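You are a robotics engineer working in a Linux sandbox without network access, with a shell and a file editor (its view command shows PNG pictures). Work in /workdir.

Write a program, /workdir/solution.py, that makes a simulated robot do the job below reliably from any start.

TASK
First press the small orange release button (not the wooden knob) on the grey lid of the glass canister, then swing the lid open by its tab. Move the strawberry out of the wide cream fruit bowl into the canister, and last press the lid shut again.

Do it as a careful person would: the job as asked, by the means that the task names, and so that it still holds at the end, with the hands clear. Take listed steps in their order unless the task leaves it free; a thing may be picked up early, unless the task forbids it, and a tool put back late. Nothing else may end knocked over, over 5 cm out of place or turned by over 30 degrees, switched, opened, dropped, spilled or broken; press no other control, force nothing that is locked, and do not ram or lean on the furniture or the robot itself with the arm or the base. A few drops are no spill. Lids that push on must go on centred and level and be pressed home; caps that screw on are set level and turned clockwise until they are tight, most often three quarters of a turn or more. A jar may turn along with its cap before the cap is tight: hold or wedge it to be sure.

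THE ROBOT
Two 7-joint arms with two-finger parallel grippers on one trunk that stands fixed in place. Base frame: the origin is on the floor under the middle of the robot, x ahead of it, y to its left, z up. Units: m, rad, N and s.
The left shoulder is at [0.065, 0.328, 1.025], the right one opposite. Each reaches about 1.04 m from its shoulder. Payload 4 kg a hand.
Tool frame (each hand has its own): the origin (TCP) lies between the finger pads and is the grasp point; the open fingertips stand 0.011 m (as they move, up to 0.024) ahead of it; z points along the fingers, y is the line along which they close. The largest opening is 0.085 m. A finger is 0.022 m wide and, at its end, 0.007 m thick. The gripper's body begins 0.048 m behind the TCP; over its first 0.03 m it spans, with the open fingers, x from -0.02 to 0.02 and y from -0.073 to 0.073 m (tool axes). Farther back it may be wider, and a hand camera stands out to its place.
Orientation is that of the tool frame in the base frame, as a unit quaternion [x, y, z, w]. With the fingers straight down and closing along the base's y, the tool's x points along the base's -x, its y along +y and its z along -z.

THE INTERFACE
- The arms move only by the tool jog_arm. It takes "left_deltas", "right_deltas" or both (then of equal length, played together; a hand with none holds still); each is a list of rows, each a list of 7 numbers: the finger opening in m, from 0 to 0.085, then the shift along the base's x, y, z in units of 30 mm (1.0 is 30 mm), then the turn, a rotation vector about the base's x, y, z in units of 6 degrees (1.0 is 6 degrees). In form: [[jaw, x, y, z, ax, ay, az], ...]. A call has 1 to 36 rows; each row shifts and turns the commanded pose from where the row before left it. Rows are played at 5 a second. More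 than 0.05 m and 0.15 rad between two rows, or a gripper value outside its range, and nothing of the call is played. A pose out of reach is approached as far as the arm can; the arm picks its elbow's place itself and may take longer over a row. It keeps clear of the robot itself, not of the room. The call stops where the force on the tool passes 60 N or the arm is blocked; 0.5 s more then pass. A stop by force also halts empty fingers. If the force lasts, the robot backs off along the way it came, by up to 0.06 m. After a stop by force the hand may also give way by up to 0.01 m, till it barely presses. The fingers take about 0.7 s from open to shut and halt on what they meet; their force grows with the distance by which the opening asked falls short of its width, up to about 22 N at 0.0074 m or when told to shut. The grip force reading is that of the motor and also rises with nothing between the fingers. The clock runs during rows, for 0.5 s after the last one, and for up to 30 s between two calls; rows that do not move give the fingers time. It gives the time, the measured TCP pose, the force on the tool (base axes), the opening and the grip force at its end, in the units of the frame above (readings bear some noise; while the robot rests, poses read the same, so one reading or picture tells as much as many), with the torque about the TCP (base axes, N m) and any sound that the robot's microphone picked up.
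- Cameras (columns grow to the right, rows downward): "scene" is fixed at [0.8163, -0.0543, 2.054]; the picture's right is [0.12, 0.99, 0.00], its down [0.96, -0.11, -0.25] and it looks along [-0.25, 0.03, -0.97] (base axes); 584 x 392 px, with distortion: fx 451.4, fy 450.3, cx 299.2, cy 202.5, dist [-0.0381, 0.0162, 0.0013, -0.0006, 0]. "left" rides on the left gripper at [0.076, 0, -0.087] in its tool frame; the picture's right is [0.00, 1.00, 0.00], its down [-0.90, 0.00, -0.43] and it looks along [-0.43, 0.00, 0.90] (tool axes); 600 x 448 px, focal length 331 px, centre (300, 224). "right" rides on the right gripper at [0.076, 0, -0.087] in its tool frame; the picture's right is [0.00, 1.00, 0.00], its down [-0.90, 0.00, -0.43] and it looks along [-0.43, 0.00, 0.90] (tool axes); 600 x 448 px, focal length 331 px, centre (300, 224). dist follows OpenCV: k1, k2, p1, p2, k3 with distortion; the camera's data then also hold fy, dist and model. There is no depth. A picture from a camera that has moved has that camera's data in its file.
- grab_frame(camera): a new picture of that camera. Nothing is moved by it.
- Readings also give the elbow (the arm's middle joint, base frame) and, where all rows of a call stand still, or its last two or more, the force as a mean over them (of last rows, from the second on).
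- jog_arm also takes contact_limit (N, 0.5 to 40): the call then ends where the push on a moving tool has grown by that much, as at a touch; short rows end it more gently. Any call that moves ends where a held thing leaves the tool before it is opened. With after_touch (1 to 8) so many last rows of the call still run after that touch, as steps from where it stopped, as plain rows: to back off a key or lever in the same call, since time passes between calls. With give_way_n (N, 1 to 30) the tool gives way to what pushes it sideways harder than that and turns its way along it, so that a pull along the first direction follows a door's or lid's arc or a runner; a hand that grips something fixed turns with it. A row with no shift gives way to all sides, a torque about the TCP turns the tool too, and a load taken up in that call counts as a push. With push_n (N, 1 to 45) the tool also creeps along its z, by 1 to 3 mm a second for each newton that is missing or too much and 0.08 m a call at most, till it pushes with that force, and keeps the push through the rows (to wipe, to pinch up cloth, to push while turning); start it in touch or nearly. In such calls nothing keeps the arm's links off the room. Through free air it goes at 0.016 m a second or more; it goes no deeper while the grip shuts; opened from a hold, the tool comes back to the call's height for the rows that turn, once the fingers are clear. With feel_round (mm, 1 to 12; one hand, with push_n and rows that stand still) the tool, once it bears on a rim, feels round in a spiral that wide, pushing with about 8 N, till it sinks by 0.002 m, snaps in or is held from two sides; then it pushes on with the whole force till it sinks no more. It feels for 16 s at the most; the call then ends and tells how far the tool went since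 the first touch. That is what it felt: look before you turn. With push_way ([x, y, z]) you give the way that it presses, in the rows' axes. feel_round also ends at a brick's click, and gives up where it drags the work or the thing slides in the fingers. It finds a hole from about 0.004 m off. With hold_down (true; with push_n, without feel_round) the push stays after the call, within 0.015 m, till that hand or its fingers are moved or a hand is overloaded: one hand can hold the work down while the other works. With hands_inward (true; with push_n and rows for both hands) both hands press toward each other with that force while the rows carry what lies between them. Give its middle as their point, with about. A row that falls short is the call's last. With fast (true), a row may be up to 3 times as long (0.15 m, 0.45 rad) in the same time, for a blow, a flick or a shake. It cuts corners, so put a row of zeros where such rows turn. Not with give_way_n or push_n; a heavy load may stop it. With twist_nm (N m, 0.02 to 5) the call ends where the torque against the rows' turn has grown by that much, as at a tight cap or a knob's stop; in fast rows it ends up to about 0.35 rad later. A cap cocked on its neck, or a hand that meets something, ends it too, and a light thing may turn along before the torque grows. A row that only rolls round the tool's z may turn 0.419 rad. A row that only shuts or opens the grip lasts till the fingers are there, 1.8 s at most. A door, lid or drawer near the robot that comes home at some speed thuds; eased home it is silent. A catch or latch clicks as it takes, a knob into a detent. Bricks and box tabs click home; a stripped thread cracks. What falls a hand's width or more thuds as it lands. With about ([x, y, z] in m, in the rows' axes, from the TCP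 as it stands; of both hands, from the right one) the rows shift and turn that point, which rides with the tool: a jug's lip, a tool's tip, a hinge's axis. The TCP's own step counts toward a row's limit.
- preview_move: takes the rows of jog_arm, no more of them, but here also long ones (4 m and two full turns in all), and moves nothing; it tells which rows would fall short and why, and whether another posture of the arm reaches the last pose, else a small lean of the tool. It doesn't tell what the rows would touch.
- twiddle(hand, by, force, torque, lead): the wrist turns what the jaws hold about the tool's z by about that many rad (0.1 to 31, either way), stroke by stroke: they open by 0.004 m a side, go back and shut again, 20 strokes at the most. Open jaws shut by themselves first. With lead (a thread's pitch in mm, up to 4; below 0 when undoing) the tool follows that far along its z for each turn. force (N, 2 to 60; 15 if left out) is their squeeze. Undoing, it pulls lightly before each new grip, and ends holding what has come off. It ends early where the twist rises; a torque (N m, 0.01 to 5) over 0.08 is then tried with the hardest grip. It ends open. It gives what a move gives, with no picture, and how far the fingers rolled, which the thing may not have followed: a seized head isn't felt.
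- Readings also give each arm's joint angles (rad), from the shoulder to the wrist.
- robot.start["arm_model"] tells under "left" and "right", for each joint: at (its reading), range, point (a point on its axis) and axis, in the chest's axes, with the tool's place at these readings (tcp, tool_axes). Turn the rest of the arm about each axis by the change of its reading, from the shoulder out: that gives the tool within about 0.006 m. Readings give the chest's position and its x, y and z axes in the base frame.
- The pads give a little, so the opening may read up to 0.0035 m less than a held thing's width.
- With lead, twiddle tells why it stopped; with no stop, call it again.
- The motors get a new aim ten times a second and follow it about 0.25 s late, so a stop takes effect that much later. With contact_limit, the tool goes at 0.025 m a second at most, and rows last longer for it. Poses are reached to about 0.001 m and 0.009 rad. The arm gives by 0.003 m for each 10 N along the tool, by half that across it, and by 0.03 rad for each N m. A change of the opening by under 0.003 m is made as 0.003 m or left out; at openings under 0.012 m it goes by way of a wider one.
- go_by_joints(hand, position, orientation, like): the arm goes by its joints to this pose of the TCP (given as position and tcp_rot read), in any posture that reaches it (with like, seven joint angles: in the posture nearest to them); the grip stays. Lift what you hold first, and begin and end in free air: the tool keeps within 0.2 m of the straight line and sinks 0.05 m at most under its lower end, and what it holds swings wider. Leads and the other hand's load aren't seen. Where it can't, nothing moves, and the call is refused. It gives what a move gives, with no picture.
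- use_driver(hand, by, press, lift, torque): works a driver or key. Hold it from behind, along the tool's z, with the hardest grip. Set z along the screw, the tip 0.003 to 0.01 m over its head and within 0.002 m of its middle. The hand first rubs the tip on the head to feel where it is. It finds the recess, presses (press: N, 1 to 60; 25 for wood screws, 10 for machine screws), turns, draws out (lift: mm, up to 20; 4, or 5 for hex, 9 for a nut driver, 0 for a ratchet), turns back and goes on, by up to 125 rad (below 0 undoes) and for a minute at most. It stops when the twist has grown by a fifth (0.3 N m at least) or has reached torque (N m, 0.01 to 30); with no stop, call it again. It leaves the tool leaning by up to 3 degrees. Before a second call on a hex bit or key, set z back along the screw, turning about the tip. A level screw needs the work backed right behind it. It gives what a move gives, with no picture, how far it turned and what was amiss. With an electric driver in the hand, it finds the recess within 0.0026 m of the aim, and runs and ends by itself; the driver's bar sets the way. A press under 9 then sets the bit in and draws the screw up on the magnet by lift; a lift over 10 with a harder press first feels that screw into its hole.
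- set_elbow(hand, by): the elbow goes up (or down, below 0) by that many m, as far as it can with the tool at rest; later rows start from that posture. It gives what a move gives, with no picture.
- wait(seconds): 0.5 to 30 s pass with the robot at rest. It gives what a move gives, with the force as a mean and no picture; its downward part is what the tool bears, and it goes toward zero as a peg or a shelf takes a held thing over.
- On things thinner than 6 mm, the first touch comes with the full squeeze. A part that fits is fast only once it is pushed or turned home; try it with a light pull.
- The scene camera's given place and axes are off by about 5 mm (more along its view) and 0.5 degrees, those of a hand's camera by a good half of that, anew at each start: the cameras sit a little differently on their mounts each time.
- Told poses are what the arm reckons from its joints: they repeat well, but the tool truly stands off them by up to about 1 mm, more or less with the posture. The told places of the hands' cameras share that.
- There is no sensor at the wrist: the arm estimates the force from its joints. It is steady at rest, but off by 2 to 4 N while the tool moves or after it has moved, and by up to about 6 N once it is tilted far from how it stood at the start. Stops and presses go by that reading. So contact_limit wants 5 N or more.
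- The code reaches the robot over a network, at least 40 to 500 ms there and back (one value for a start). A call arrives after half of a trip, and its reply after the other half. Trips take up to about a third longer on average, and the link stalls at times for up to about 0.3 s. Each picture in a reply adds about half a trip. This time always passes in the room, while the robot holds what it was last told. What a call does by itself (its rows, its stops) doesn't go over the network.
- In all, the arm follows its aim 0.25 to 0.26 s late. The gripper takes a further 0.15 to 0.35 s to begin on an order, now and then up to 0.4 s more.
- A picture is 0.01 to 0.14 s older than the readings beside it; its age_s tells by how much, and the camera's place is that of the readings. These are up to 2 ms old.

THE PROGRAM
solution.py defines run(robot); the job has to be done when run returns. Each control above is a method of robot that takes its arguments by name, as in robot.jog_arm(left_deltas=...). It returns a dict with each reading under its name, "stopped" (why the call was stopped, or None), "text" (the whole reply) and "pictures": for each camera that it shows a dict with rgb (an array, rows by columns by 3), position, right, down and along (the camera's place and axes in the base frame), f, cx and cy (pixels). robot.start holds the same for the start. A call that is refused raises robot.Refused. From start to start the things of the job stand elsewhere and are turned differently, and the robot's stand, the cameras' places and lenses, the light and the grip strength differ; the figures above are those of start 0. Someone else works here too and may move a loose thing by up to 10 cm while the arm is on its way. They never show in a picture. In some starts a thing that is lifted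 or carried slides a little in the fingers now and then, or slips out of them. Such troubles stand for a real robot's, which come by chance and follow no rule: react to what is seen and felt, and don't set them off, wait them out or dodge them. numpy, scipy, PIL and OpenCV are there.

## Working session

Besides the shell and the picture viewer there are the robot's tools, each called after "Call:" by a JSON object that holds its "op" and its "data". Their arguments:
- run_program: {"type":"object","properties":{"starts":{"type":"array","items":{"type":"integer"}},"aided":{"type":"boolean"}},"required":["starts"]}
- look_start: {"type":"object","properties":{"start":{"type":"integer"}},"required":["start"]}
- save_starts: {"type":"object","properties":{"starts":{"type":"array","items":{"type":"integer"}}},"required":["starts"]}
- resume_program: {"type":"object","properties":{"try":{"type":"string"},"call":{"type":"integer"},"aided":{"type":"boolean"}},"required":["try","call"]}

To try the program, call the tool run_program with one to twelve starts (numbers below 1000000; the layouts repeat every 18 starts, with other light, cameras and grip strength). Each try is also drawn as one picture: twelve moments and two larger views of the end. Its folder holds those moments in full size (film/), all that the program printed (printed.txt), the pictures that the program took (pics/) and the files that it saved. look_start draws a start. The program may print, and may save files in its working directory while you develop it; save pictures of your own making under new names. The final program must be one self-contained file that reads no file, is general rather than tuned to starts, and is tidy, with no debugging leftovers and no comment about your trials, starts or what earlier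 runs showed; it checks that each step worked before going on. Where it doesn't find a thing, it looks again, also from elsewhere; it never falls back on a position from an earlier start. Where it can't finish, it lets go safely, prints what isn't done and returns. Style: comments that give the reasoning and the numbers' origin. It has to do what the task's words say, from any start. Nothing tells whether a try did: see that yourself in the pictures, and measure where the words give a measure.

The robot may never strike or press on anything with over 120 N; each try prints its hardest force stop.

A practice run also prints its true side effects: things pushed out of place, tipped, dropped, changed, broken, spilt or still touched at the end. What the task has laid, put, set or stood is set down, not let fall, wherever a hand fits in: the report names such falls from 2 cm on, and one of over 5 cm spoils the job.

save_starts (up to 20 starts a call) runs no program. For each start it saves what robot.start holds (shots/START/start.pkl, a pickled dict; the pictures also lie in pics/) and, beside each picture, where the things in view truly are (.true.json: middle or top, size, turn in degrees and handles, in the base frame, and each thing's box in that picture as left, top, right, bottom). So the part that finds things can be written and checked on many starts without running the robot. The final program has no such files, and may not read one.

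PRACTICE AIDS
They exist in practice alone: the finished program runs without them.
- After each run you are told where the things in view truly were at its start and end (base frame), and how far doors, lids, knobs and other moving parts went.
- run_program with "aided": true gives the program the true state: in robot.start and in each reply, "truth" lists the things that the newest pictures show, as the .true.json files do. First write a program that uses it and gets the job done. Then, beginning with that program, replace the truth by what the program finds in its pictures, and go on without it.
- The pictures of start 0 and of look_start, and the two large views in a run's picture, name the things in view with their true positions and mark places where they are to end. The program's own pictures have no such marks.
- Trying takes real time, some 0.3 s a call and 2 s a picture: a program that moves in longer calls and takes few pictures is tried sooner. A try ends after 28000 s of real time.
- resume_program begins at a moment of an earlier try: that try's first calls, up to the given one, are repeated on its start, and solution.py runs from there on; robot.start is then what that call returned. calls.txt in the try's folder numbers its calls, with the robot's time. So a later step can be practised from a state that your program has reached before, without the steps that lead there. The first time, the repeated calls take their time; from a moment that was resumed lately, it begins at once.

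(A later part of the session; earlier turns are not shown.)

Call:
{"op": "resume_program", "data": {"try": "041_start450009", "call": 73}}

```text
start 450009: the program ran to its end; ended at 145 s after 0 calls; force stops 0; side effects: none; picture: runs/043_start450009/film.png
truly, at the start (base frame, m): canister vent button middle [0.532, 0.078, 1.067], slid to -0.0 (shut 0.0, open 0.003); canister lid middle [0.493, 0.087, 1.055], turned to -0.0 degrees (shut 0.0, open 100.0); hulled strawberry middle [0.913, -0.135, 0.936], turned -135.0 degrees; vacuum canister middle [0.492, 0.088, 0.979], turned 24.0 degrees; canister pump middle [0.486, 0.101, 1.115], slid to -0.0 (shut 0.0, open 0.028)
truly, at the end (base frame, m): canister vent button middle [0.533, 0.079, 1.071], slid to -0.0 (shut 0.0, open 0.003); canister lid middle [0.493, 0.087, 1.058], turned to 2.6 degrees (shut 0.0, open 100.0); hulled strawberry middle [0.913, -0.135, 0.936], turned -135.0 degrees; vacuum canister middle [0.493, 0.087, 0.979], turned 24.0 degrees; canister pump middle [0.485, 0.104, 1.118], slid to -0.0 (shut 0.0, open 0.028); stoneware fruit bowl middle [0.955, -0.177, 0.948], turned -135.0 degrees
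truly, parts that move: canister vent button slides from 0 (shut) to 3 (open) mm: -0 at the start, -0 to 3 on the way, -0 at the end; canister lid turns from 0 (shut) to 100 (open) degrees: -0 at the start, -0 to 4 on the way, 2.6 at the end; canister pump slides from 0 (shut) to 28 (open) mm: -0 at the start, -0 to -0 on the way, -0 at the end; island top drawer slides from 0 (shut) to 440 (open) mm: 0 at the start, 0 to 0 on the way, 0 at the end
clock: 144.1
left_position: [0.4555, 0.1941, 1.157]
left_tcp_rot: [0.718, -0.552, 0.335, 0.259]
left_wrist_force: [2.9, -1.9, 0.0]
left_torque: [0.3, 0.23, -0.34]
left_gripper_width: 0.0
left_finger_force: 21.9
left_joint angles: [-1.236, 0.298, -1.227, 1.719, -0.621, 1.183, 1.564]
left_elbow: [0.09, 0.4449, 1.429]
right_position: [0.5422, -0.064, 1.0644]
right_tcp_rot: [0.716, 0.089, -0.077, -0.688]
right_wrist_force: [1.0, -1.6, -0.3]
right_torque: [0.36, -0.1, 0.15]
right_gripper_width: 0.032
right_finger_force: 0.1
right_joint angles: [-0.333, 0.953, -0.497, 1.424, -1.066, 1.482, 0.686]
right_elbow: [0.3801, -0.4471, 1.271]
right joints allow a turn about the tool's z of: [3.84, -3.84]
chest position: [0.0, -0.0001, 1.0247]
chest axes: [[1.0, 0.0, 0.0], [0.0, 1.0, 0.0], [0.0, 0.0, 1.0]]
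```

Call:
{"op": "resume_program", "data": {"try": "041_start450009", "call": 208}}

```text
start 450009: the program ran to its end; ended at 366 s after 0 calls; force stops 0; side effects: none; picture: runs/044_start450009/film.png
truly, at the start (base frame, m): canister vent button middle [0.532, 0.078, 1.067], slid to -0.0 (shut 0.0, open 0.003); canister lid middle [0.493, 0.087, 1.055], turned to -0.0 degrees (shut 0.0, open 100.0); hulled strawberry middle [0.913, -0.135, 0.936], turned -135.0 degrees; vacuum canister middle [0.492, 0.088, 0.979], turned 24.0 degrees; canister pump middle [0.486, 0.101, 1.115], slid to -0.0 (shut 0.0, open 0.028)
truly, at the end (base frame, m): canister vent button middle [0.533, 0.078, 1.071], slid to -0.0 (shut 0.0, open 0.003); canister lid middle [0.493, 0.086, 1.058], turned to 2.6 degrees (shut 0.0, open 100.0); hulled strawberry middle [0.496, 0.099, 0.934], turned -96.0 degrees; vacuum canister middle [0.493, 0.087, 0.979], turned 24.0 degrees; canister pump middle [0.486, 0.103, 1.118], slid to -0.0 (shut 0.0, open 0.028)
truly, parts that move: canister vent button slides from 0 (shut) to 3 (open) mm: -0 at the start, -0 to -0 on the way, -0 at the end; canister lid turns from 0 (shut) to 100 (open) degrees: -0 at the start, -0 to 96.4 on the way, 2.6 at the end; canister pump slides from 0 (shut) to 28 (open) mm: -0 at the start, -0 to -0 on the way, -0 at the end
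clock: 366.3
left_position: [0.4774, 0.2678, 1.2103]
left_tcp_rot: [-0.627, 0.627, -0.326, -0.328]
left_wrist_force: [2.7, -1.7, -0.3]
left_torque: [0.25, 0.19, -0.31]
left_gripper_width: 0.0848
left_finger_force: 0.0
left_joint angles: [-1.087, 0.637, -1.271, 1.29, -0.353, 1.538, 1.482]
left_elbow: [0.165, 0.5519, 1.367]
right_position: [0.5157, -0.07, 1.0644]
right_tcp_rot: [0.72, -0.029, 0.045, -0.692]
right_wrist_force: [1.7, -1.4, -0.3]
right_torque: [0.28, 0.04, 0.29]
right_gripper_width: 0.032
right_finger_force: 0.1
right_joint angles: [-0.318, 0.721, -0.297, 1.92, -1.464, 1.363, 1.061]
right_elbow: [0.3211, -0.4221, 1.342]
right joints allow a turn about the tool's z of: [4.014, -1.92]
chest position: [0.0, -0.0001, 1.0247]
chest axes: [[1.0, 0.0, 0.0], [0.0, 1.0, 0.0], [0.0, 0.0, 1.0]]
```

Call:
{"op": "resume_program", "data": {"try": "041_start450009", "call": 224}}

```text
start 450009: the program ran to its end; ended at 399 s after 0 calls; force stops 0; side effects: canister lid is still touched; canister lid was forced against its lock; picture: runs/045_start450009/film.png
truly, at the start (base frame, m): canister vent button middle [0.532, 0.078, 1.067], slid to -0.0 (shut 0.0, open 0.003); canister lid middle [0.493, 0.087, 1.055], turned to -0.0 degrees (shut 0.0, open 100.0); hulled strawberry middle [0.913, -0.135, 0.936], turned -135.0 degrees; vacuum canister middle [0.492, 0.088, 0.979], turned 24.0 degrees; canister pump middle [0.486, 0.101, 1.115], slid to -0.0 (shut 0.0, open 0.028)
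truly, at the end (base frame, m): canister vent button middle [0.533, 0.078, 1.067], slid to -0.0 (shut 0.0, open 0.003); canister lid middle [0.493, 0.086, 1.055], turned to -0.0 degrees (shut 0.0, open 100.0); hulled strawberry middle [0.496, 0.099, 0.934], turned -96.0 degrees; vacuum canister middle [0.493, 0.087, 0.979], turned 24.0 degrees; canister pump middle [0.487, 0.101, 1.115], slid to -0.0 (shut 0.0, open 0.028)
truly, parts that move: canister vent button slides from 0 (shut) to 3 (open) mm: -0 at the start, -0 to -0 on the way, -0 at the end; canister lid turns from 0 (shut) to 100 (open) degrees: -0 at the start, -0 to 2.6 on the way, -0 at the end; canister pump slides from 0 (shut) to 28 (open) mm: -0 at the start, -0 to -0 on the way, -0 at the end
clock: 398.3
left_position: [0.4769, 0.2677, 1.2105]
left_tcp_rot: [-0.627, 0.627, -0.326, -0.327]
left_wrist_force: [2.7, -1.2, 0.6]
left_mean force: [2.69, -1.21, 0.53]
left_torque: [0.36, 0.11, -0.42]
left_gripper_width: 0.0848
left_finger_force: 0.0
left_joint angles: [-1.087, 0.635, -1.271, 1.29, -0.353, 1.538, 1.482]
left_elbow: [0.1652, 0.551, 1.3669]
right_position: [0.4928, 0.0373, 1.0897]
right_tcp_rot: [0.682, 0.682, 0.19, -0.181]
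right_wrist_force: [-0.7, -1.5, 19.4]
right_mean force: [-0.68, -1.52, 18.24]
right_torque: [0.04, 0.2, 0.26]
right_gripper_width: 0.0
right_finger_force: 19.9
right_joint angles: [0.429, 0.414, -0.037, 1.33, -0.489, 1.18, 1.248]
right_elbow: [0.2161, -0.264, 1.41]
right joints allow a turn about the tool's z of: [4.538, -2.793]
chest position: [-0.0004, -0.0002, 1.0247]
chest axes: [[1.0, 0.0, 0.0004], [0.0, 1.0, 0.0001], [-0.0004, -0.0001, 1.0]]
heard: click
```

```bash
cd /workdir && cat src/e_arm.py && grep -n "def plan_press" -A42 src/f_plan.py
```

```text
OPEN, SHUT = 0.085, 0.0


class Arm:
    """One arm: its latest readings and the calls that move it."""

    def __init__(self, robot, side):
        self.robot, self.side = robot, side
        self.chain = Chain(robot.start, side)
        self.other = None
        self.jaw = OPEN
        self.clicks = 0
        self.goal, self.shunned = None, []  # the posture last headed for, and those that led to trouble
        self.read(robot.start)

    def read(self, reply):
        self.position = np.array(reply[self.side + "_position"])
        self.axes = Rotation.from_quat(reply[self.side + "_tcp_rot"]).as_matrix()
        self.q = np.array(reply[self.side + "_joint angles"])
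        self.force = np.array(reply[self.side + "_wrist_force"])
        self.opening = reply[self.side + "_gripper_width"]
        self.squeeze = reply[self.side + "_finger_force"]

    def call(self, method, **arguments):
        try:
            reply = getattr(self.robot, method)(**arguments)
        except self.robot.Refused as refusal:
            raise Trouble(f"the {self.side} arm refused a move: {refusal}")
        self.read(reply)
        self.other.read(reply)
        self.clicks += any("heard" in line and "click" in line for line in reply["text"].splitlines())
        log_reply(self.side, method, reply)
        why = reply["stopped"]
        if why:
            kind = Slip if "left the tool" in why else Blocked if "blocked" in why else Trouble
            raise kind(f"the {self.side} arm was {why}")

    def balls(self, q=None):
        """Balls round the whole arm, as it stands or in the postures q."""
        q = self.q if q is None else q
        hand = place(hand_hull(self.jaw), *self.chain.forward(q)[:2])
        return np.concatenate([hand, self.chain.link_balls(q)], -2)

    def jog(self, rows, **options):
        self.call("jog_arm", **{self.side + "_deltas": rows}, **options)

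    def rows(self, positions, axes, step):
        """Jog rows from the first pose through the others, at most step metres and 0.1 rad each."""
        rows = []
        for k in range(1, len(positions)):
            shift = positions[k] - positions[k - 1]
            twist = Rotation.from_matrix(axes[k] @ axes[k - 1].T).as_rotvec()
            n = int(max(np.linalg.norm(shift) / step, np.linalg.norm(twist) / 0.1)) + 1
            rows += [[self.jaw] + (shift / 0.03 / n).tolist() + (twist / rad(6) / n).tolist()] * n
        return rows

    def trace(self, positions, axes, step=0.012):
        """Move along poses; the first is the one that was last asked of the arm."""
        rows = self.rows(positions, axes, step)
        for first in range(0, len(rows), 36):
            self.jog(rows[first:first + 36])

    def move(self, position, axes=None, step=0.012):
        """Straight move of an unloaded hand, which therefore stands where it was last asked to."""
        axes = self.axes if axes is None else axes
        for _ in range(3):
            with suppress(Slip):  # the hand must not be left halfway, in the bowl or in the glass
                self.trace([self.position, position], [self.axes, axes], step)
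                break
        if np.linalg.norm(self.position - position) > 0.006:
            raise Trouble(f"the {self.side} hand fell short of its aim")

    def shift(self, by, step=0.012):
        self.trace([np.zeros(3), by], [self.axes] * 2, step)

    def grip(self, opening):
        if opening != self.jaw:
            self.jaw = opening
            with suppress(Slip):
                self.jog([[opening, 0, 0, 0, 0, 0, 0]] * 2)

    def mean_squeeze(self):
        """A light squeeze reads up to 1 N off, so three readings are taken."""
        readings = [self.squeeze]
        for _ in range(2):
            self.call("wait", seconds=0.5)
            readings.append(self.squeeze)
        return np.mean(readings)

    def push_down(self, force, rows, hold=False):
        """Press straight down for some rows (0.2 s each); with hold the push stays afterwards."""
        still = [[self.jaw, 0, 0, 0, 0, 0, 0]] * rows
        try:
            self.jog(still, push_n=force, push_way=[0, 0, -1], hold_down=hold)
        except Blocked:  # that ends the push; under a lighter one the arm gives less
            self.jog(still, push_n=0.7 * force, push_way=[0, 0, -1], hold_down=hold)

    def hop(self, q):
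        position, axes = self.chain.forward(q)[:2]
        self.call("go_by_joints", hand=self.side, position=position.tolist(),
                  orientation=Rotation.from_matrix(axes).as_quat().tolist(), like=q.tolist())
84:def plan_press(world, arm, spots, avoid=NOTHING, swing=0.0):
85-    """Shut fingertips come down on one of these spots of the lid, the earlier the better.
86-
87-    The rest of the hand stays clear of the knob, also when the lid swings up under it.
88-    """
89-    spot, heading, lean, roll = grid(np.arange(len(spots)), rad(np.arange(-180, 180, 15)),
90-                                     rad([15, 30, 40, 50, 60, 68]), rad([-60, -25, 0, 25, 60]))
91-    axes = leaning(heading, lean, roll)
92-    # The shut fingers end in a face of 22 x 14 mm, of which the lowest edge or corner does the pressing.
93-    edge = -np.array([0.011, 0.007, 0.0]) * np.tanh(6 * axes[:, 2]) + tip_reach(SHUT) * EZ
94-    origin, lid = world.lid()
95-    at = origin + np.array(spots)[spot] @ lid.T - apply(axes, edge)
96-    position = np.stack([at + HOVER * UP - STANDOFF * axes[..., 2], at + HOVER * UP, at], 1)
97-    touch = ("disc", "hinge", "button")
98-    gap = np.min([hand_gap(world, SHUT, at, axes, world.angle + swing, touch)]
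99-                 + [hand_gap(world, SHUT, position[:, 1] - back * axes[..., 2], axes, None, touch)
100-                    for back in (0.0, 0.025, 0.05)], 0)
101-    cost = gap_cost(gap, 0.003) + 0.5 * (spot > 0)
102-    cost += 1.5 * np.abs(roll) + 1.5 * np.abs(lean - rad(30)) + 4 * lacking(rad(55), lean)
103-    if len(avoid):
104-        cost += gap_cost(ball_gap(place(hand_hull(SHUT), at, axes), avoid) / 3, ARM_GAP / 3)
105-    plan = best_plan(world, arm, position, np.stack([axes] * 3, 1), cost, avoid)
106-    if plan:
107-        plan.anchor = lambda: world.lid()[0] + world.lid()[1] @ spots[spot[plan.way]]
108-    return plan
109-
110-
111-# The light canister would tip before its catch lets go, so one hand holds it down while the other lifts the tab.
112-# It presses near the hinge, where it hardly hinders the lid, and leaves before the knob swings round to it.
113-HOLD_SPOTS = [(-0.053, 0.0, LID_TOP), (-0.052, 0.01, LID_TOP), (-0.052, -0.01, LID_TOP)]
114-HELD_SWING = rad(8)
115-
116-# The tab is 7 mm thick. The fingers go round it wide apart and then hold it loosely, so that it can slide
117-# between them and a small error in the hinge's place does not drag the light canister about.
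118-FORK_WIDE, FORK_NARROW = 0.032, 0.014
119-WIDE_OPEN = LID_STOP - rad(3)
120-
121-
122-def fork_poses(world, fork, angles):
123-    """Tool poses that keep the fork (position and axes in the lid's frame) on the tab at these lid angles."""
124-    origin, lid = world.lid(np.asarray(angles))
125-    return origin + apply(lid, fork[0][..., None, :]), lid @ fork[1][..., None, :, :]
126-
```

Call:
{"op": "resume_program", "data": {"try": "041_start450009", "call": 223}}

```text
start 450009: the program ran to its end; ended at 390 s after 0 calls; force stops 0; side effects: none; picture: runs/046_start450009/film.png
truly, at the start (base frame, m): canister vent button middle [0.532, 0.078, 1.067], slid to -0.0 (shut 0.0, open 0.003); canister lid middle [0.493, 0.087, 1.055], turned to -0.0 degrees (shut 0.0, open 100.0); hulled strawberry middle [0.913, -0.135, 0.936], turned -135.0 degrees; vacuum canister middle [0.492, 0.088, 0.979], turned 24.0 degrees; canister pump middle [0.486, 0.101, 1.115], slid to -0.0 (shut 0.0, open 0.028)
truly, at the end (base frame, m): canister vent button middle [0.533, 0.078, 1.071], slid to -0.0 (shut 0.0, open 0.003); canister lid middle [0.493, 0.086, 1.058], turned to 2.6 degrees (shut 0.0, open 100.0); hulled strawberry middle [0.496, 0.099, 0.934], turned -96.0 degrees; vacuum canister middle [0.493, 0.087, 0.979], turned 24.0 degrees; canister pump middle [0.486, 0.103, 1.118], slid to -0.0 (shut 0.0, open 0.028)
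truly, parts that move: canister vent button slides from 0 (shut) to 3 (open) mm: -0 at the start, -0 to -0 on the way, -0 at the end; canister lid turns from 0 (shut) to 100 (open) degrees: -0 at the start, -0 to 2.6 on the way, 2.6 at the end; canister pump slides from 0 (shut) to 28 (open) mm: -0 at the start, -0 to -0 on the way, -0 at the end
clock: 390.2
left_position: [0.4774, 0.2677, 1.2103]
left_tcp_rot: [-0.627, 0.627, -0.326, -0.328]
left_wrist_force: [2.7, -1.2, 0.5]
left_torque: [0.35, 0.12, -0.41]
left_gripper_width: 0.0848
left_finger_force: 0.0
left_joint angles: [-1.087, 0.635, -1.271, 1.29, -0.353, 1.538, 1.482]
left_elbow: [0.165, 0.5509, 1.367]
right_position: [0.493, 0.0378, 1.0986]
right_tcp_rot: [0.684, 0.682, 0.182, -0.182]
right_wrist_force: [0.6, 0.8, 0.7]
right_torque: [-0.01, -0.11, 0.12]
right_gripper_width: 0.0
right_finger_force: 24.6
right_joint angles: [0.44, 0.421, -0.026, 1.285, -0.48, 1.227, 1.22]
right_elbow: [0.2171, -0.2621, 1.409]
right joints allow a turn about the tool's z of: [4.538, -2.793]
chest position: [0.0, -0.0001, 1.0247]
chest axes: [[1.0, 0.0, 0.0], [0.0, 1.0, 0.0], [0.0, 0.0, 1.0]]
```

```bash
cd /workdir && cat > solution.py <<'EOF'
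def run(robot):
    for k in range(9):
        r = robot.jog_arm(right_deltas=[[0, 0, 0, 0, 0, 0, 0]] * 4, push_n=20, push_way=[0, 0, -1], hold_down=True)
        print(k, r["clock"], r["right_position"], r["right_wrist_force"], r["stopped"],
              [l for l in r["text"].splitlines() if "heard" in l])
EOF
```

```text
(no output)
```

Call:
{"op": "resume_program", "data": {"try": "041_start450009", "call": 223}}

```text
start 450009: the program ran to its end; ended at 406 s after 9 calls; force stops 0; side effects: canister lid is still touched; canister lid was forced against its lock; picture: runs/047_start450009/film.png
truly, at the start (base frame, m): canister vent button middle [0.532, 0.078, 1.067], slid to -0.0 (shut 0.0, open 0.003); canister lid middle [0.493, 0.087, 1.055], turned to -0.0 degrees (shut 0.0, open 100.0); hulled strawberry middle [0.913, -0.135, 0.936], turned -135.0 degrees; vacuum canister middle [0.492, 0.088, 0.979], turned 24.0 degrees; canister pump middle [0.486, 0.101, 1.115], slid to -0.0 (shut 0.0, open 0.028)
truly, at the end (base frame, m): canister vent button middle [0.533, 0.078, 1.067], slid to -0.0 (shut 0.0, open 0.003); canister lid middle [0.493, 0.086, 1.055], turned to -0.0 degrees (shut 0.0, open 100.0); hulled strawberry middle [0.496, 0.099, 0.934], turned -96.0 degrees; vacuum canister middle [0.493, 0.087, 0.979], turned 24.0 degrees; canister pump middle [0.487, 0.101, 1.115], slid to -0.0 (shut 0.0, open 0.028)
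truly, parts that move: canister vent button slides from 0 (shut) to 3 (open) mm: -0 at the start, -0 to -0 on the way, -0 at the end; canister lid turns from 0 (shut) to 100 (open) degrees: -0 at the start, -0 to 2.6 on the way, -0 at the end; canister pump slides from 0 (shut) to 28 (open) mm: -0 at the start, -0 to -0 on the way, -0 at the end
0 391.9 [0.4928, 0.0374, 1.0898] [-0.3, -1.1, 13.7] None ['heard: click']
1 393.6 [0.4927, 0.0373, 1.0897] [-0.8, -1.7, 19.3] None []
2 395.3 [0.4927, 0.0373, 1.0897] [-0.9, -1.7, 20.7] None []
3 397.0 [0.4927, 0.0373, 1.0897] [-0.8, -1.7, 20.8] None []
4 398.7 [0.4927, 0.0373, 1.0897] [-0.9, -1.7, 20.7] None []
5 400.5 [0.4927, 0.0373, 1.0897] [-0.8, -1.7, 20.7] None []
6 402.2 [0.4927, 0.0373, 1.0897] [-0.7, -1.5, 19.4] None []
7 403.9 [0.4927, 0.0373, 1.0897] [-0.8, -1.6, 19.4] None []
8 405.6 [0.4928, 0.0373, 1.0897] [-0.8, -1.6, 19.5] None []
```

```bash
cd /workdir && cat > solution.py <<'EOF'
def run(robot):
    for k in range(1):
        r = robot.jog_arm(right_deltas=[[0, 0, 0, 0, 0, 0, 0]] * 4, push_n=20, push_way=[0, 0, -1], hold_down=True)
        print(k, r["clock"], r["right_position"], r["right_wrist_force"], r["stopped"],
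              [l for l in r["text"].splitlines() if "heard" in l])
    robot.jog_arm(right_deltas=[[0, 0, 0, 0.5, 0, 0, 0]] * 2)
EOF
```

```text
(no output)
```

Call:
{"op": "resume_program", "data": {"try": "041_start450009", "call": 223}}

```text
start 450009: the program ran to its end; ended at 393 s after 2 calls; force stops 0; side effects: canister lid was forced against its lock; picture: runs/048_start450009/film.png
truly, at the start (base frame, m): canister vent button middle [0.532, 0.078, 1.067], slid to -0.0 (shut 0.0, open 0.003); canister lid middle [0.493, 0.087, 1.055], turned to -0.0 degrees (shut 0.0, open 100.0); hulled strawberry middle [0.913, -0.135, 0.936], turned -135.0 degrees; vacuum canister middle [0.492, 0.088, 0.979], turned 24.0 degrees; canister pump middle [0.486, 0.101, 1.115], slid to -0.0 (shut 0.0, open 0.028)
truly, at the end (base frame, m): canister vent button middle [0.533, 0.078, 1.067], slid to -0.0 (shut 0.0, open 0.003); canister lid middle [0.493, 0.086, 1.055], turned to -0.0 degrees (shut 0.0, open 100.0); hulled strawberry middle [0.496, 0.099, 0.934], turned -96.0 degrees; vacuum canister middle [0.493, 0.087, 0.979], turned 24.0 degrees; canister pump middle [0.487, 0.101, 1.115], slid to -0.0 (shut 0.0, open 0.028)
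truly, parts that move: canister vent button slides from 0 (shut) to 3 (open) mm: -0 at the start, -0 to -0 on the way, -0 at the end; canister lid turns from 0 (shut) to 100 (open) degrees: -0 at the start, -0 to 2.6 on the way, -0 at the end; canister pump slides from 0 (shut) to 28 (open) mm: -0 at the start, -0 to -0 on the way, -0 at the end
0 391.9 [0.4928, 0.0374, 1.0898] [-0.3, -1.1, 13.7] None ['heard: click']
```

```bash
cd /workdir && cat > solution.py <<'EOF'
def run(robot):
    for k in range(14):
        r = robot.jog_arm(right_deltas=[[0, 0, 0, -0.0005 / 0.03, 0, 0, 0]] * 2)
        print(k, r["clock"], r["right_position"], r["right_wrist_force"], r["stopped"],
              [l for l in r["text"].splitlines() if "heard" in l])
    robot.jog_arm(right_deltas=[[0, 0, 0, 0.5, 0, 0, 0]] * 2)
EOF
```

```text
(no output)
```

Call:
{"op": "resume_program", "data": {"try": "041_start450009", "call": 223}}

```text
start 450009: the program ran to its end; ended at 410 s after 15 calls; force stops 0; side effects: canister lid was forced against its lock; picture: runs/049_start450009/film.png
truly, at the start (base frame, m): canister vent button middle [0.532, 0.078, 1.067], slid to -0.0 (shut 0.0, open 0.003); canister lid middle [0.493, 0.087, 1.055], turned to -0.0 degrees (shut 0.0, open 100.0); hulled strawberry middle [0.913, -0.135, 0.936], turned -135.0 degrees; vacuum canister middle [0.492, 0.088, 0.979], turned 24.0 degrees; canister pump middle [0.486, 0.101, 1.115], slid to -0.0 (shut 0.0, open 0.028)
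truly, at the end (base frame, m): canister vent button middle [0.533, 0.078, 1.067], slid to -0.0 (shut 0.0, open 0.003); canister lid middle [0.493, 0.086, 1.055], turned to -0.0 degrees (shut 0.0, open 100.0); hulled strawberry middle [0.496, 0.099, 0.934], turned -96.0 degrees; vacuum canister middle [0.493, 0.087, 0.979], turned 24.0 degrees; canister pump middle [0.487, 0.101, 1.115], slid to -0.0 (shut 0.0, open 0.028)
truly, parts that move: canister vent button slides from 0 (shut) to 3 (open) mm: -0 at the start, -0 to -0 on the way, -0 at the end; canister lid turns from 0 (shut) to 100 (open) degrees: -0 at the start, -0 to 2.6 on the way, -0 at the end; canister pump slides from 0 (shut) to 28 (open) mm: -0 at the start, -0 to -0 on the way, -0 at the end
0 391.5 [0.4927, 0.0379, 1.0983] [0.6, 0.4, 0.4] None []
1 392.8 [0.4927, 0.0379, 1.0974] [0.5, 0.4, 0.6] None []
2 394.1 [0.4926, 0.0381, 1.0962] [0.6, 0.4, 0.7] None []
3 395.4 [0.4924, 0.0378, 1.0951] [0.2, 0.6, 0.3] None []
4 396.7 [0.4925, 0.0378, 1.0946] [0.7, 0.6, 1.5] None []
5 398.0 [0.4926, 0.0379, 1.0946] [0.6, 0.7, 2.6] None []
6 399.3 [0.4926, 0.0378, 1.0941] [0.5, 0.8, 4.5] None []
7 400.5 [0.4926, 0.0379, 1.0937] [0.3, 0.7, 5.5] None []
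8 401.8 [0.4926, 0.0378, 1.0934] [0.2, 1.0, 6.7] None []
9 403.1 [0.4926, 0.0378, 1.0934] [0.0, 1.0, 7.2] None []
10 404.4 [0.4926, 0.0379, 1.093] [0.2, 0.5, 8.5] None []
11 405.7 [0.4927, 0.0372, 1.0903] [0.7, 0.1, 5.2] None ['heard: click']
12 407.0 [0.4927, 0.0371, 1.09] [0.3, -1.1, 6.4] None []
13 408.3 [0.4927, 0.0371, 1.09] [-0.1, -1.2, 7.8] None []
```

```bash
cd /workdir && cat > solution.py <<'EOF'
def run(robot):
    s = robot.start
    print(s["clock"], s["left_position"], s["left_wrist_force"], s["right_position"], s["right_wrist_force"], s["right_finger_force"],
          [l for l in s["text"].splitlines() if "heard" in l])
EOF
grep -l "forced" -r runs/*/printed.txt notes* 2>/dev/null | head; ls; ls dev
```

```text
__pycache__
dev
pics
runs
shots
solution.py
src
start0
aided.py
build.sh
data.py
debug.py
e1.py
e2.py
e3.py
e4.py
e5.py
e6.py
e7.py
e8.py
e9.py
fake.py
geo.py
hook_slip.py
kin.py
lib.py
m0.png
m1.png
mont.py
off.py
ov.py
probe_button.py
probe_grip.py
replay.py
shape.py
solution_039.py
solution_040.py
src_020
src_036
src_039
src_040
start.py
t.py
t2.py
t_carry.py
t_disc.py
t_far.py
t_glass.py
t_grip.py
t_pick.py
t_pick2.py
t_pick3.py
t_pick4.py
t_tau.py
t_view.py
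tab.py
unl.py
wire.py
z.png
```

Call:
{"op": "resume_program", "data": {"try": "041_start450009", "call": 63}}

```text
start 450009: the program ran to its end; ended at 130 s after 0 calls; force stops 0; side effects: canister lid is still touched; picture: runs/050_start450009/film.png
truly, at the start (base frame, m): canister vent button middle [0.532, 0.078, 1.067], slid to -0.0 (shut 0.0, open 0.003); canister lid middle [0.493, 0.087, 1.055], turned to -0.0 degrees (shut 0.0, open 100.0); hulled strawberry middle [0.913, -0.135, 0.936], turned -135.0 degrees; vacuum canister middle [0.492, 0.088, 0.979], turned 24.0 degrees; canister pump middle [0.486, 0.101, 1.115], slid to -0.0 (shut 0.0, open 0.028)
truly, at the end (base frame, m): canister vent button middle [0.532, 0.078, 1.067], slid to -0.0 (shut 0.0, open 0.003); canister lid middle [0.493, 0.087, 1.055], turned to -0.0 degrees (shut 0.0, open 100.0); hulled strawberry middle [0.913, -0.135, 0.936], turned -135.0 degrees; vacuum canister middle [0.492, 0.088, 0.979], turned 24.0 degrees; canister pump middle [0.486, 0.101, 1.115], slid to -0.0 (shut 0.0, open 0.028)
truly, parts that move: canister vent button slides from 0 (shut) to 3 (open) mm: -0 at the start, -0 to 3 on the way, -0 at the end; canister lid turns from 0 (shut) to 100 (open) degrees: -0 at the start, -0 to -0 on the way, -0 at the end; canister pump slides from 0 (shut) to 28 (open) mm: -0 at the start, -0 to -0 on the way, -0 at the end; island top drawer slides from 0 (shut) to 440 (open) mm: 0 at the start, 0 to 0 on the way, 0 at the end
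129.5 [0.4683, 0.1475, 1.0864] [-6.6, 5.6, 37.3] [0.5265, -0.0013, 1.0572] [0.8, -1.3, -0.4] 0.1 []
```

```bash
cd /workdir && cat dev/replay.py; cat dev/build.sh; cat dev/debug.py | head -60; sed -n 1,45p src/b_chain.py; cat src/c_world.py | head -90
```

```text
# canister looks of the logged runs, rebuilt
import re
exec(open('/workdir/dev/data.py').read())
def log(*a): pass
Eyes.report=lambda s,t:None
def canister_looks(d):
    L=pickle.load(open(d+'/looks.pkl','rb')); st=pickle.load(open(d+'/start.pkl','rb'))
    fs=[f for f in sorted(glob.glob(d+'/pics/*.png')) if '/000_' not in f]
    for m in re.finditer(r'^fit (\[.*?\]) .*\n.*\n  S canister (\d+)',open(d+'/log.txt').read(),re.M):
        n=int(m.group(2)); arms=mkarms(st)
        for a in arms:
            for k,v in L[n-1]['arms'][a.side].items(): setattr(a,k,v)
        mk=lambda n=n,arms=arms:[View(l['cam'],dict(l['pic'],rgb=rgb(f)),l['mount'],robot_balls(arms)) for l,f in zip(L[n-3:n],fs[n-3:n])]
        T={t['name']:t for l in L[:n] for t in l['truth']}
        yield n,sum(eval(m.group(1))),mk,L[n-1]['state'],arms,(truth_world(T) if 'canister lid' in T else None)
#!/bin/bash
# dev: with logging; final: logging lines stripped
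cd /workdir
python3 - "$1" <<'P'
import sys,re
R=lambda f:open(f).read().strip('\n')+'\n'
parts=['src/a_base.py','src/b_chain.py','src/c_world.py','src/d_eyes.py']+(['dev/debug.py'] if sys.argv[1]=='dev' else [])+['src/e_arm.py','src/f_plan.py','src/g_job.py']
s='\n\n'.join(map(R,parts))
if sys.argv[1]!='dev': s=re.sub(r'^ *(log|log_reply|self\.report|self\.eyes\.report)\(.*\n','',s,flags=re.M)
open('solution.py','w').write(s)
P
python3 -m py_compile solution.py && wc -l solution.py
import pickle
np.set_printoptions(precision=3,suppress=True,linewidth=220)
def log(*a):
    with open('log.txt','a') as f: print(*a,file=f)
NCALL=[0]
def log_reply(side,method,reply):
    NCALL[0]+=1
    x=[l for l in reply['text'].split('\n') if l and not l.startswith(('left_','right_','chest','clock')) and 'joints allow' not in l]
    if x or reply['stopped']: log('   R',side,method,reply.get('clock'),reply['stopped'],x)
_shoot=Eyes.shoot; LOOKS=[]; TRUTH={}
def shoot(s,cameras=CAMERAS):
    rb=s.robot
    class P:
        def grab_frame(_,camera):
            r=rb.grab_frame(camera=camera)
            for t in r.get('truth',[]): TRUTH[t['name']]=t
            LOOKS.append(dict(tag='look',cam=camera,truth=r.get('truth',[]),mount=s.mounts[camera].copy(),state=None if s.world.centre is None else s.world.state,bowl=s.world.bowl,berry=s.world.berry,pic={k:v for k,v in r['pictures'][camera].items() if k!='rgb'},arms={a.side:dict(q=a.q,position=a.position,axes=a.axes,opening=a.opening,jaw=a.jaw) for a in s.arms}))
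            return r
    s.robot=P()
    try: return _shoot(s,cameras)
    finally:
        s.robot=rb; pickle.dump(LOOKS,open('looks.pkl','wb'))
        if len(LOOKS)<=3: pickle.dump({k:v for k,v in rb.start.items() if k!='pictures'},open('start.pkl','wb'))
Eyes.shoot=shoot
def report(s,tag):
    w=s.world; out=['  S',tag,len(LOOKS),w.centre.round(4),np.degrees([w.yaw,w.angle]).round(1),'bowl',w.bowl,'berry',w.berry]
    if TRUTH.get('canister lid'):
        lid=TRUTH['canister lid']; u=np.cross(UP,lid['axis']); yaw=np.arctan2(u[1],u[0]); c=np.array(lid['centre'])-lid_frame(np.zeros(3),yaw,rad(lid['now']))[0]
        out+=['ERR',(1000*(w.centre-c)).round(1),round(np.degrees((w.yaw-yaw+np.pi)%(2*np.pi)-np.pi),1),round(np.degrees(w.angle)-lid['now'],1)]
        if tag!='canister' and w.berry is not None: out+=['berry',(1000*(w.berry-TRUTH['hulled strawberry']['centre'])).round(1)]
    log(*out)
Eyes.report=report
class Chain:
    """Kinematics of one arm, from the model that the robot tells at its start."""

    def __init__(self, start, side):
        model = start["arm_model"][side]
        chest, origin = np.array(start["chest axes"]).T, np.array(start["chest position"])
        self.at = np.array(model["at"])
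        self.low, self.high = np.array(model["range"]).T
        self.points = np.array(model["point"]) @ chest.T + origin
        self.axes = unit(np.array(model["axis"]) @ chest.T)
        self.tcp = chest @ np.array(model["tcp"]) + origin
        self.tool = Rotation.from_matrix(chest @ np.array(model["tool_axes"]).T).as_matrix()
        # With all joints at zero the arm stands upright and its axes are +-z and +-y in turn.
        tcp, self.upright, points, axes = self.forward(np.zeros(7))
        self.signs = np.sign(axes[:, 1] + axes[:, 2])
        self.shoulder = points[1]
        self.upper, self.fore, self.hand = np.diff([points[1, 2], points[3, 2], points[5, 2], tcp[2]])
        self.outward = np.sign(self.shoulder[1])
        self.column = np.array([[*(self.shoulder - drop * UP), 0.06] for drop in (0, 0.07, 0.14, 0.21)])

    def forward(self, q):
        """TCP, tool axes, joint points and joint axes for joint angles of shape (..., 7)."""
        rot, shift = np.eye(3) + np.zeros(q.shape[:-1] + (3, 3)), np.zeros(q.shape[:-1] + (3,))
        points, axes = [], []
        for j in range(7):
            points.append(rot @ self.points[j] + shift)
            axes.append(rot @ self.axes[j])
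            rot = rot @ turn(self.axes[j], q[..., j] - self.at[j])
            shift = points[-1] - rot @ self.points[j]
        return rot @ self.tcp + shift, rot @ self.tool, np.stack(points, -2), np.stack(axes, -2)

    def inverse(self, position, axes, swivel, wrist):
        """Joint angles and the distance by which they miss the pose.

        swivel turns the elbow outward from its highest place; wrist (+-1) is the way the wrist bends.
        The closed form ignores the joints' sideways offsets (6 mm each), so the aim is corrected twice.
        """
        aim = position
        for _ in range(3):
            reach = aim - self.hand * axes[..., 2] - self.shoulder
            along = unit(reach)
            length = np.clip(np.linalg.norm(reach, axis=-1, keepdims=True), 0.15, self.upper + self.fore - 1e-4)
            ahead = (self.upper ** 2 - self.fore ** 2 + length ** 2) / (2 * length)
            left = unit(np.cross(UP, along))
            s = np.asarray(swivel)[..., None]
# The things' own sizes, measured in close pictures. The lid's frame has its origin in the middle of the lid,
# x toward the tab and z up out of its top. A part is (middle, half sizes, round or not).
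LID_PARTS = {
    "disc": ((0, 0, 0), (0.0627, 0.0627, 0.0093), True),
    "tab": ((0.072, 0, 0.0012), (0.0133, 0.0144, 0.0028), False),
    "hinge": ((-0.062, 0, -0.011), (0.0058, 0.0146, 0.0146), False),
    "display": ((0.035, -0.010, 0.0098), (0.0085, 0.024, 0.0003), False),
    "button": ((0.025, 0.033, 0.0127), (0.0078, 0.0078, 0.0017), True),
    "collar": ((-0.015, 0, 0.015), (0.016, 0.016, 0.006), True),
    "rod": ((-0.015, 0, 0.038), (0.007, 0.007, 0.017), True),
    "knob": ((-0.015, 0, 0.0613), (0.0209, 0.0209, 0.005), True),
}
HINGE = np.array([-0.067, 0.0, -0.002])
LID_TOP, LID_STOP = 0.009, rad(100)
BUTTON_TOP = np.array([0.025, 0.033, 0.014])
GLASS_RADIUS, GLASS_RIM, GLASS_FOOT = 0.057, -0.011, -0.1395  # mid wall; heights from the lid's middle
GLASS = ((0, 0, -0.075), (0.06, 0.06, 0.0615), True)
BOTTOM = 0.006  # thickness of the bottoms of the glass and of the bowl
BOWL_WALL = np.array([[0.100, 0.002], [0.152, 0.062]])  # (radius, height) of the wall's foot and rim
RIM_HEIGHT = 0.065
BERRY_WIDTH, BERRY_HEIGHT = 0.029, 0.033
BERRY_WAIST = 0.0095  # it is a cone that is widest this far above its foot; its place is that of this waist
BERRY_IN_HAND = np.array([-0.0055, 0.0, 0.0185])  # 5.5 mm inside both edges of a leaning pad's lowest corner


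def part_distance(points, part):
    middle, half, is_round = part
    x, y, z = np.moveaxis(np.abs(points - middle), -1, 0)
    out = [np.hypot(x, y) - half[0], z - half[2]] if is_round else [x - half[0], y - half[1], z - half[2]]
    return np.sqrt(sum(np.maximum(d, 0) ** 2 for d in out)) + np.minimum(np.max(out, 0), 0)


def wall_distance(points, centre, wall):
    """Distance to the line between two (radius, height) pairs, turned about an upright axis."""
    d = points - centre
    d = np.stack([np.hypot(d[..., 0], d[..., 1]), d[..., 2]], -1) - wall[0]
    run = wall[1] - wall[0]
    return np.linalg.norm(d - np.clip(d @ run / (run @ run), 0, 1)[..., None] * run, axis=-1)


def lid_frame(centre, yaw, angle):
    """Origin and axes of the lid, swung open by angle on a canister whose shut lid has its middle at centre."""
    body, swing = turn(EZ, yaw), turn(-EY, angle)
    return centre + apply(body, HINGE - swing @ HINGE), body @ swing


class World:
    """What the pictures have told so far."""

    def __init__(self):
        self.centre, self.yaw, self.angle = None, 0.0, 0.0
        self.bowl = None  # x, y of its middle
        self.berry, self.berry_width = None, BERRY_WIDTH

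    @property
    def state(self):
        return np.array([*self.centre, self.yaw, self.angle])

    @state.setter
    def state(self, state):
        self.centre, self.yaw, self.angle = state[:3], state[3], state[4]

    @property
    def counter(self):
        return self.centre[2] + GLASS_FOOT

    @property
    def middle(self):
        """Where to look so as to see both the glass's mouth and the lid."""
        return (self.centre + self.lid()[0]) / 2 + 0.02 * UP

    def in_glass(self, point):
        return np.linalg.norm(point[:2] - self.centre[:2]) < GLASS_RADIUS

    def floor(self, point):
        """Height of what a thing at this place lies on: the counter, or the bottom of the glass or the bowl."""
        in_bowl = self.bowl is None or np.linalg.norm(point[:2] - self.bowl) < BOWL_WALL[0, 0]
        return self.counter + BOTTOM * (in_bowl or self.in_glass(point))

    def lid(self, angle=None):
        return lid_frame(self.centre, self.yaw, self.angle if angle is None else angle)

    def gap(self, balls, angle=None, touch=()):
        """Least gap of each set of balls to the things; the fingers' ends may meet those named in touch."""
        points = balls[..., :3]
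        origin, axes = self.lid(angle)
        local = (points - origin[..., None, :]) @ axes
        gaps = {name: part_distance(local, part) for name, part in LID_PARTS.items() if name != "display"}
        glass = np.array([[GLASS_RADIUS, GLASS_FOOT], [GLASS_RADIUS, GLASS_RIM - 0.002]])
        gaps["glass"] = wall_distance(points, self.centre, glass) - 0.002
```

```bash
cd /workdir && cat > solution.py <<'EOF'
def run(robot):
    robot.jog_arm(right_deltas=[[0, 0.021 / 0.03 / 3, 0.003 / 0.03 / 3, 0, 0, 0, 0]] * 3)
    for k in range(2):
        r = robot.jog_arm(right_deltas=[[0, 0, 0, 0, 0, 0, 0]] * 4, push_n=20, push_way=[0, 0, -1], hold_down=True)
        print(k, r["clock"], r["right_position"], r["right_wrist_force"], r["stopped"],
              [l for l in r["text"].splitlines() if "heard" in l])
    robot.jog_arm(right_deltas=[[0, 0, 0, 0.5, 0, 0, 0]] * 2)
EOF
```

```text
(no output)
```

Call:
{"op": "resume_program", "data": {"try": "041_start450009", "call": 223}}

```text
start 450009: the program ran to its end; ended at 397 s after 4 calls; force stops 0; side effects: none; picture: runs/051_start450009/film.png
truly, at the start (base frame, m): canister vent button middle [0.532, 0.078, 1.067], slid to -0.0 (shut 0.0, open 0.003); canister lid middle [0.493, 0.087, 1.055], turned to -0.0 degrees (shut 0.0, open 100.0); hulled strawberry middle [0.913, -0.135, 0.936], turned -135.0 degrees; vacuum canister middle [0.492, 0.088, 0.979], turned 24.0 degrees; canister pump middle [0.486, 0.101, 1.115], slid to -0.0 (shut 0.0, open 0.028)
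truly, at the end (base frame, m): canister vent button middle [0.533, 0.078, 1.067], slid to -0.0 (shut 0.0, open 0.003); canister lid middle [0.493, 0.086, 1.055], turned to -0.0 degrees (shut 0.0, open 100.0); hulled strawberry middle [0.496, 0.099, 0.934], turned -96.0 degrees; vacuum canister middle [0.493, 0.087, 0.979], turned 24.0 degrees; canister pump middle [0.487, 0.101, 1.115], slid to -0.0 (shut 0.0, open 0.028)
truly, parts that move: canister vent button slides from 0 (shut) to 3 (open) mm: -0 at the start, -0 to -0 on the way, -0 at the end; canister lid turns from 0 (shut) to 100 (open) degrees: -0 at the start, -0 to 2.6 on the way, -0 at the end; canister pump slides from 0 (shut) to 28 (open) mm: -0 at the start, -0 to -0 on the way, -0 at the end
0 393.4 [0.5138, 0.0401, 1.0898] [-1.4, -2.5, 12.9] None ['heard: click']
1 395.1 [0.5137, 0.04, 1.0897] [-1.9, -3.2, 19.3] None []
```

```bash
cd /workdir && cat > dev/probe_shut.py <<'EOF'
def run(robot):
    robot.wait(seconds=WAIT)
    robot.jog_arm(right_deltas=[[0, DX / 0.03 / 3, DY / 0.03 / 3, 0, 0, 0, 0]] * 3)
    for k in range(1):
        r = robot.jog_arm(right_deltas=[[0, 0, 0, 0, 0, 0, 0]] * 12, push_n=FORCE, push_way=[0, 0, -1])
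        print(k, r["clock"], r["right_position"], r["right_wrist_force"], r["stopped"],
              [l for l in r["text"].splitlines() if "heard" in l])
    robot.jog_arm(right_deltas=[[0, 0, 0, 0.5, 0, 0, 0]] * 2)
EOF
mk(){ (echo "WAIT, DX, DY, FORCE = $1"; cat dev/probe_shut.py) > solution.py; }; mk "0.73, 0.0, 0.0, 28"
```

```text
(no output)
```

Call:
{"op": "resume_program", "data": {"try": "041_start450009", "call": 223}}

```text
start 450009: the program ran to its end; ended at 398 s after 4 calls; force stops 0; side effects: none; picture: runs/052_start450009/film.png
truly, at the start (base frame, m): canister vent button middle [0.532, 0.078, 1.067], slid to -0.0 (shut 0.0, open 0.003); canister lid middle [0.493, 0.087, 1.055], turned to -0.0 degrees (shut 0.0, open 100.0); hulled strawberry middle [0.913, -0.135, 0.936], turned -135.0 degrees; vacuum canister middle [0.492, 0.088, 0.979], turned 24.0 degrees; canister pump middle [0.486, 0.101, 1.115], slid to -0.0 (shut 0.0, open 0.028)
truly, at the end (base frame, m): canister vent button middle [0.533, 0.078, 1.067], slid to -0.0 (shut 0.0, open 0.003); canister lid middle [0.493, 0.086, 1.055], turned to -0.0 degrees (shut 0.0, open 100.0); hulled strawberry middle [0.496, 0.099, 0.934], turned -96.0 degrees; vacuum canister middle [0.493, 0.087, 0.979], turned 24.0 degrees; canister pump middle [0.487, 0.101, 1.115], slid to -0.0 (shut 0.0, open 0.028)
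truly, parts that move: canister vent button slides from 0 (shut) to 3 (open) mm: -0 at the start, -0 to -0 on the way, -0 at the end; canister lid turns from 0 (shut) to 100 (open) degrees: -0 at the start, -0 to 2.6 on the way, -0 at the end; canister pump slides from 0 (shut) to 28 (open) mm: -0 at the start, -0 to -0 on the way, -0 at the end
0 396.7 [0.4924, 0.037, 1.0897] [-3.3, -3.6, 28.1] None ['heard: click']
```

```bash
cd /workdir && (echo "WAIT, DX, DY, FORCE = 0.5, 0.010, 0.002, 20"; cat dev/probe_shut.py) > solution.py
```

```text
(no output)
```

Call:
{"op": "resume_program", "data": {"try": "041_start450009", "call": 223}}

```text
start 450009: the program ran to its end; ended at 398 s after 4 calls; force stops 0; side effects: none; picture: runs/053_start450009/film.png
truly, at the start (base frame, m): canister vent button middle [0.532, 0.078, 1.067], slid to -0.0 (shut 0.0, open 0.003); canister lid middle [0.493, 0.087, 1.055], turned to -0.0 degrees (shut 0.0, open 100.0); hulled strawberry middle [0.913, -0.135, 0.936], turned -135.0 degrees; vacuum canister middle [0.492, 0.088, 0.979], turned 24.0 degrees; canister pump middle [0.486, 0.101, 1.115], slid to -0.0 (shut 0.0, open 0.028)
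truly, at the end (base frame, m): canister vent button middle [0.533, 0.078, 1.067], slid to -0.0 (shut 0.0, open 0.003); canister lid middle [0.493, 0.086, 1.055], turned to -0.0 degrees (shut 0.0, open 100.0); hulled strawberry middle [0.496, 0.099, 0.934], turned -96.0 degrees; vacuum canister middle [0.493, 0.087, 0.979], turned 24.0 degrees; canister pump middle [0.487, 0.101, 1.115], slid to -0.0 (shut 0.0, open 0.028)
truly, parts that move: canister vent button slides from 0 (shut) to 3 (open) mm: -0 at the start, -0 to -0 on the way, -0 at the end; canister lid turns from 0 (shut) to 100 (open) degrees: -0 at the start, -0 to 2.6 on the way, -0 at the end; canister pump slides from 0 (shut) to 28 (open) mm: -0 at the start, -0 to -0 on the way, -0 at the end
0 396.4 [0.5026, 0.0389, 1.0896] [-3.2, -2.9, 20.2] None ['heard: click']
```

```bash
cd /workdir && (echo "WAIT, DX, DY, FORCE = 0.5, 0.0, -0.007, 20"; cat dev/probe_shut.py) > solution.py
```

```text
(no output)
```

Call:
{"op": "resume_program", "data": {"try": "041_start450009", "call": 223}}

```text
start 450009: the program ran to its end; ended at 398 s after 4 calls; force stops 0; side effects: none; picture: runs/054_start450009/film.png
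truly, at the start (base frame, m): canister vent button middle [0.532, 0.078, 1.067], slid to -0.0 (shut 0.0, open 0.003); canister lid middle [0.493, 0.087, 1.055], turned to -0.0 degrees (shut 0.0, open 100.0); hulled strawberry middle [0.913, -0.135, 0.936], turned -135.0 degrees; vacuum canister middle [0.492, 0.088, 0.979], turned 24.0 degrees; canister pump middle [0.486, 0.101, 1.115], slid to -0.0 (shut 0.0, open 0.028)
truly, at the end (base frame, m): canister vent button middle [0.533, 0.078, 1.067], slid to -0.0 (shut 0.0, open 0.003); canister lid middle [0.493, 0.086, 1.055], turned to -0.0 degrees (shut 0.0, open 100.0); hulled strawberry middle [0.496, 0.099, 0.934], turned -96.0 degrees; vacuum canister middle [0.493, 0.087, 0.979], turned 24.0 degrees; canister pump middle [0.487, 0.101, 1.115], slid to -0.0 (shut 0.0, open 0.028)
truly, parts that move: canister vent button slides from 0 (shut) to 3 (open) mm: -0 at the start, -0 to -0 on the way, -0 at the end; canister lid turns from 0 (shut) to 100 (open) degrees: -0 at the start, -0 to 2.6 on the way, -0 at the end; canister pump slides from 0 (shut) to 28 (open) mm: -0 at the start, -0 to -0 on the way, -0 at the end
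0 396.4 [0.4931, 0.0303, 1.0898] [-2.4, -3.3, 20.0] None ['heard: click']
```

```bash
cd /workdir && cat > solution.py <<'EOF'
def run(robot):
    for k in range(11):
        r = robot.jog_arm(right_deltas=[[0, 0, 0, -0.0005 / 0.03, 0, 0, 0]] * 2)
    print(k, r["clock"], r["right_position"], r["right_wrist_force"], r["stopped"],
              [l for l in r["text"].splitlines() if "heard" in l])
EOF
```

```text
(no output)
```

Call:
{"op": "resume_program", "data": {"try": "041_start450009", "call": 223}}

```text
start 450009: the program ran to its end; ended at 405 s after 11 calls; force stops 0; side effects: canister lid is still touched; picture: runs/055_start450009/film.png
truly, at the start (base frame, m): canister vent button middle [0.532, 0.078, 1.067], slid to -0.0 (shut 0.0, open 0.003); canister lid middle [0.493, 0.087, 1.055], turned to -0.0 degrees (shut 0.0, open 100.0); hulled strawberry middle [0.913, -0.135, 0.936], turned -135.0 degrees; vacuum canister middle [0.492, 0.088, 0.979], turned 24.0 degrees; canister pump middle [0.486, 0.101, 1.115], slid to -0.0 (shut 0.0, open 0.028)
truly, at the end (base frame, m): canister vent button middle [0.533, 0.078, 1.069], slid to -0.0 (shut 0.0, open 0.003); canister lid middle [0.493, 0.086, 1.057], turned to 1.7 degrees (shut 0.0, open 100.0); hulled strawberry middle [0.496, 0.099, 0.934], turned -96.0 degrees; vacuum canister middle [0.493, 0.087, 0.979], turned 24.0 degrees; canister pump middle [0.486, 0.102, 1.117], slid to -0.0 (shut 0.0, open 0.028)
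truly, parts that move: canister vent button slides from 0 (shut) to 3 (open) mm: -0 at the start, -0 to -0 on the way, -0 at the end; canister lid turns from 0 (shut) to 100 (open) degrees: -0 at the start, -0 to 2.6 on the way, 1.7 at the end; canister pump slides from 0 (shut) to 28 (open) mm: -0 at the start, -0 to -0 on the way, -0 at the end
10 404.4 [0.4926, 0.0379, 1.093] [0.2, 0.5, 8.5] None []
```

```bash
cd /workdir && cat > solution.py <<'EOF'
def run(robot):
    robot.wait(seconds=0.73)
    for k in range(2):
        r = robot.jog_arm(right_deltas=[[0, 0, 0, -0.0003 / 0.03, 0, 0, 0]] * 25)
        print(k, r["clock"], r["right_position"], r["right_wrist_force"], r["stopped"],
              [l for l in r["text"].splitlines() if "heard" in l])
    robot.jog_arm(right_deltas=[[0, 0, 0, 0.5, 0, 0, 0]] * 2)
EOF
```

```text
(no output)
```

Call:
{"op": "resume_program", "data": {"try": "041_start450009", "call": 223}}

```text
start 450009: the program ran to its end; ended at 405 s after 4 calls; force stops 0; side effects: none; picture: runs/056_start450009/film.png
truly, at the start (base frame, m): canister vent button middle [0.532, 0.078, 1.067], slid to -0.0 (shut 0.0, open 0.003); canister lid middle [0.493, 0.087, 1.055], turned to -0.0 degrees (shut 0.0, open 100.0); hulled strawberry middle [0.913, -0.135, 0.936], turned -135.0 degrees; vacuum canister middle [0.492, 0.088, 0.979], turned 24.0 degrees; canister pump middle [0.486, 0.101, 1.115], slid to -0.0 (shut 0.0, open 0.028)
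truly, at the end (base frame, m): canister vent button middle [0.533, 0.078, 1.067], slid to -0.0 (shut 0.0, open 0.003); canister lid middle [0.493, 0.086, 1.055], turned to -0.0 degrees (shut 0.0, open 100.0); hulled strawberry middle [0.496, 0.099, 0.934], turned -96.0 degrees; vacuum canister middle [0.493, 0.087, 0.979], turned 24.0 degrees; canister pump middle [0.487, 0.101, 1.115], slid to -0.0 (shut 0.0, open 0.028)
truly, parts that move: canister vent button slides from 0 (shut) to 3 (open) mm: -0 at the start, -0 to -0 on the way, -0 at the end; canister lid turns from 0 (shut) to 100 (open) degrees: -0 at the start, -0 to 2.6 on the way, -0 at the end; canister pump slides from 0 (shut) to 28 (open) mm: -0 at the start, -0 to -0 on the way, -0 at the end
0 397.7 [0.4926, 0.0378, 1.0942] [1.1, 1.8, 3.6] None []
1 403.6 [0.4926, 0.037, 1.0899] [-0.5, -1.4, 10.5] None ['heard: click']
```

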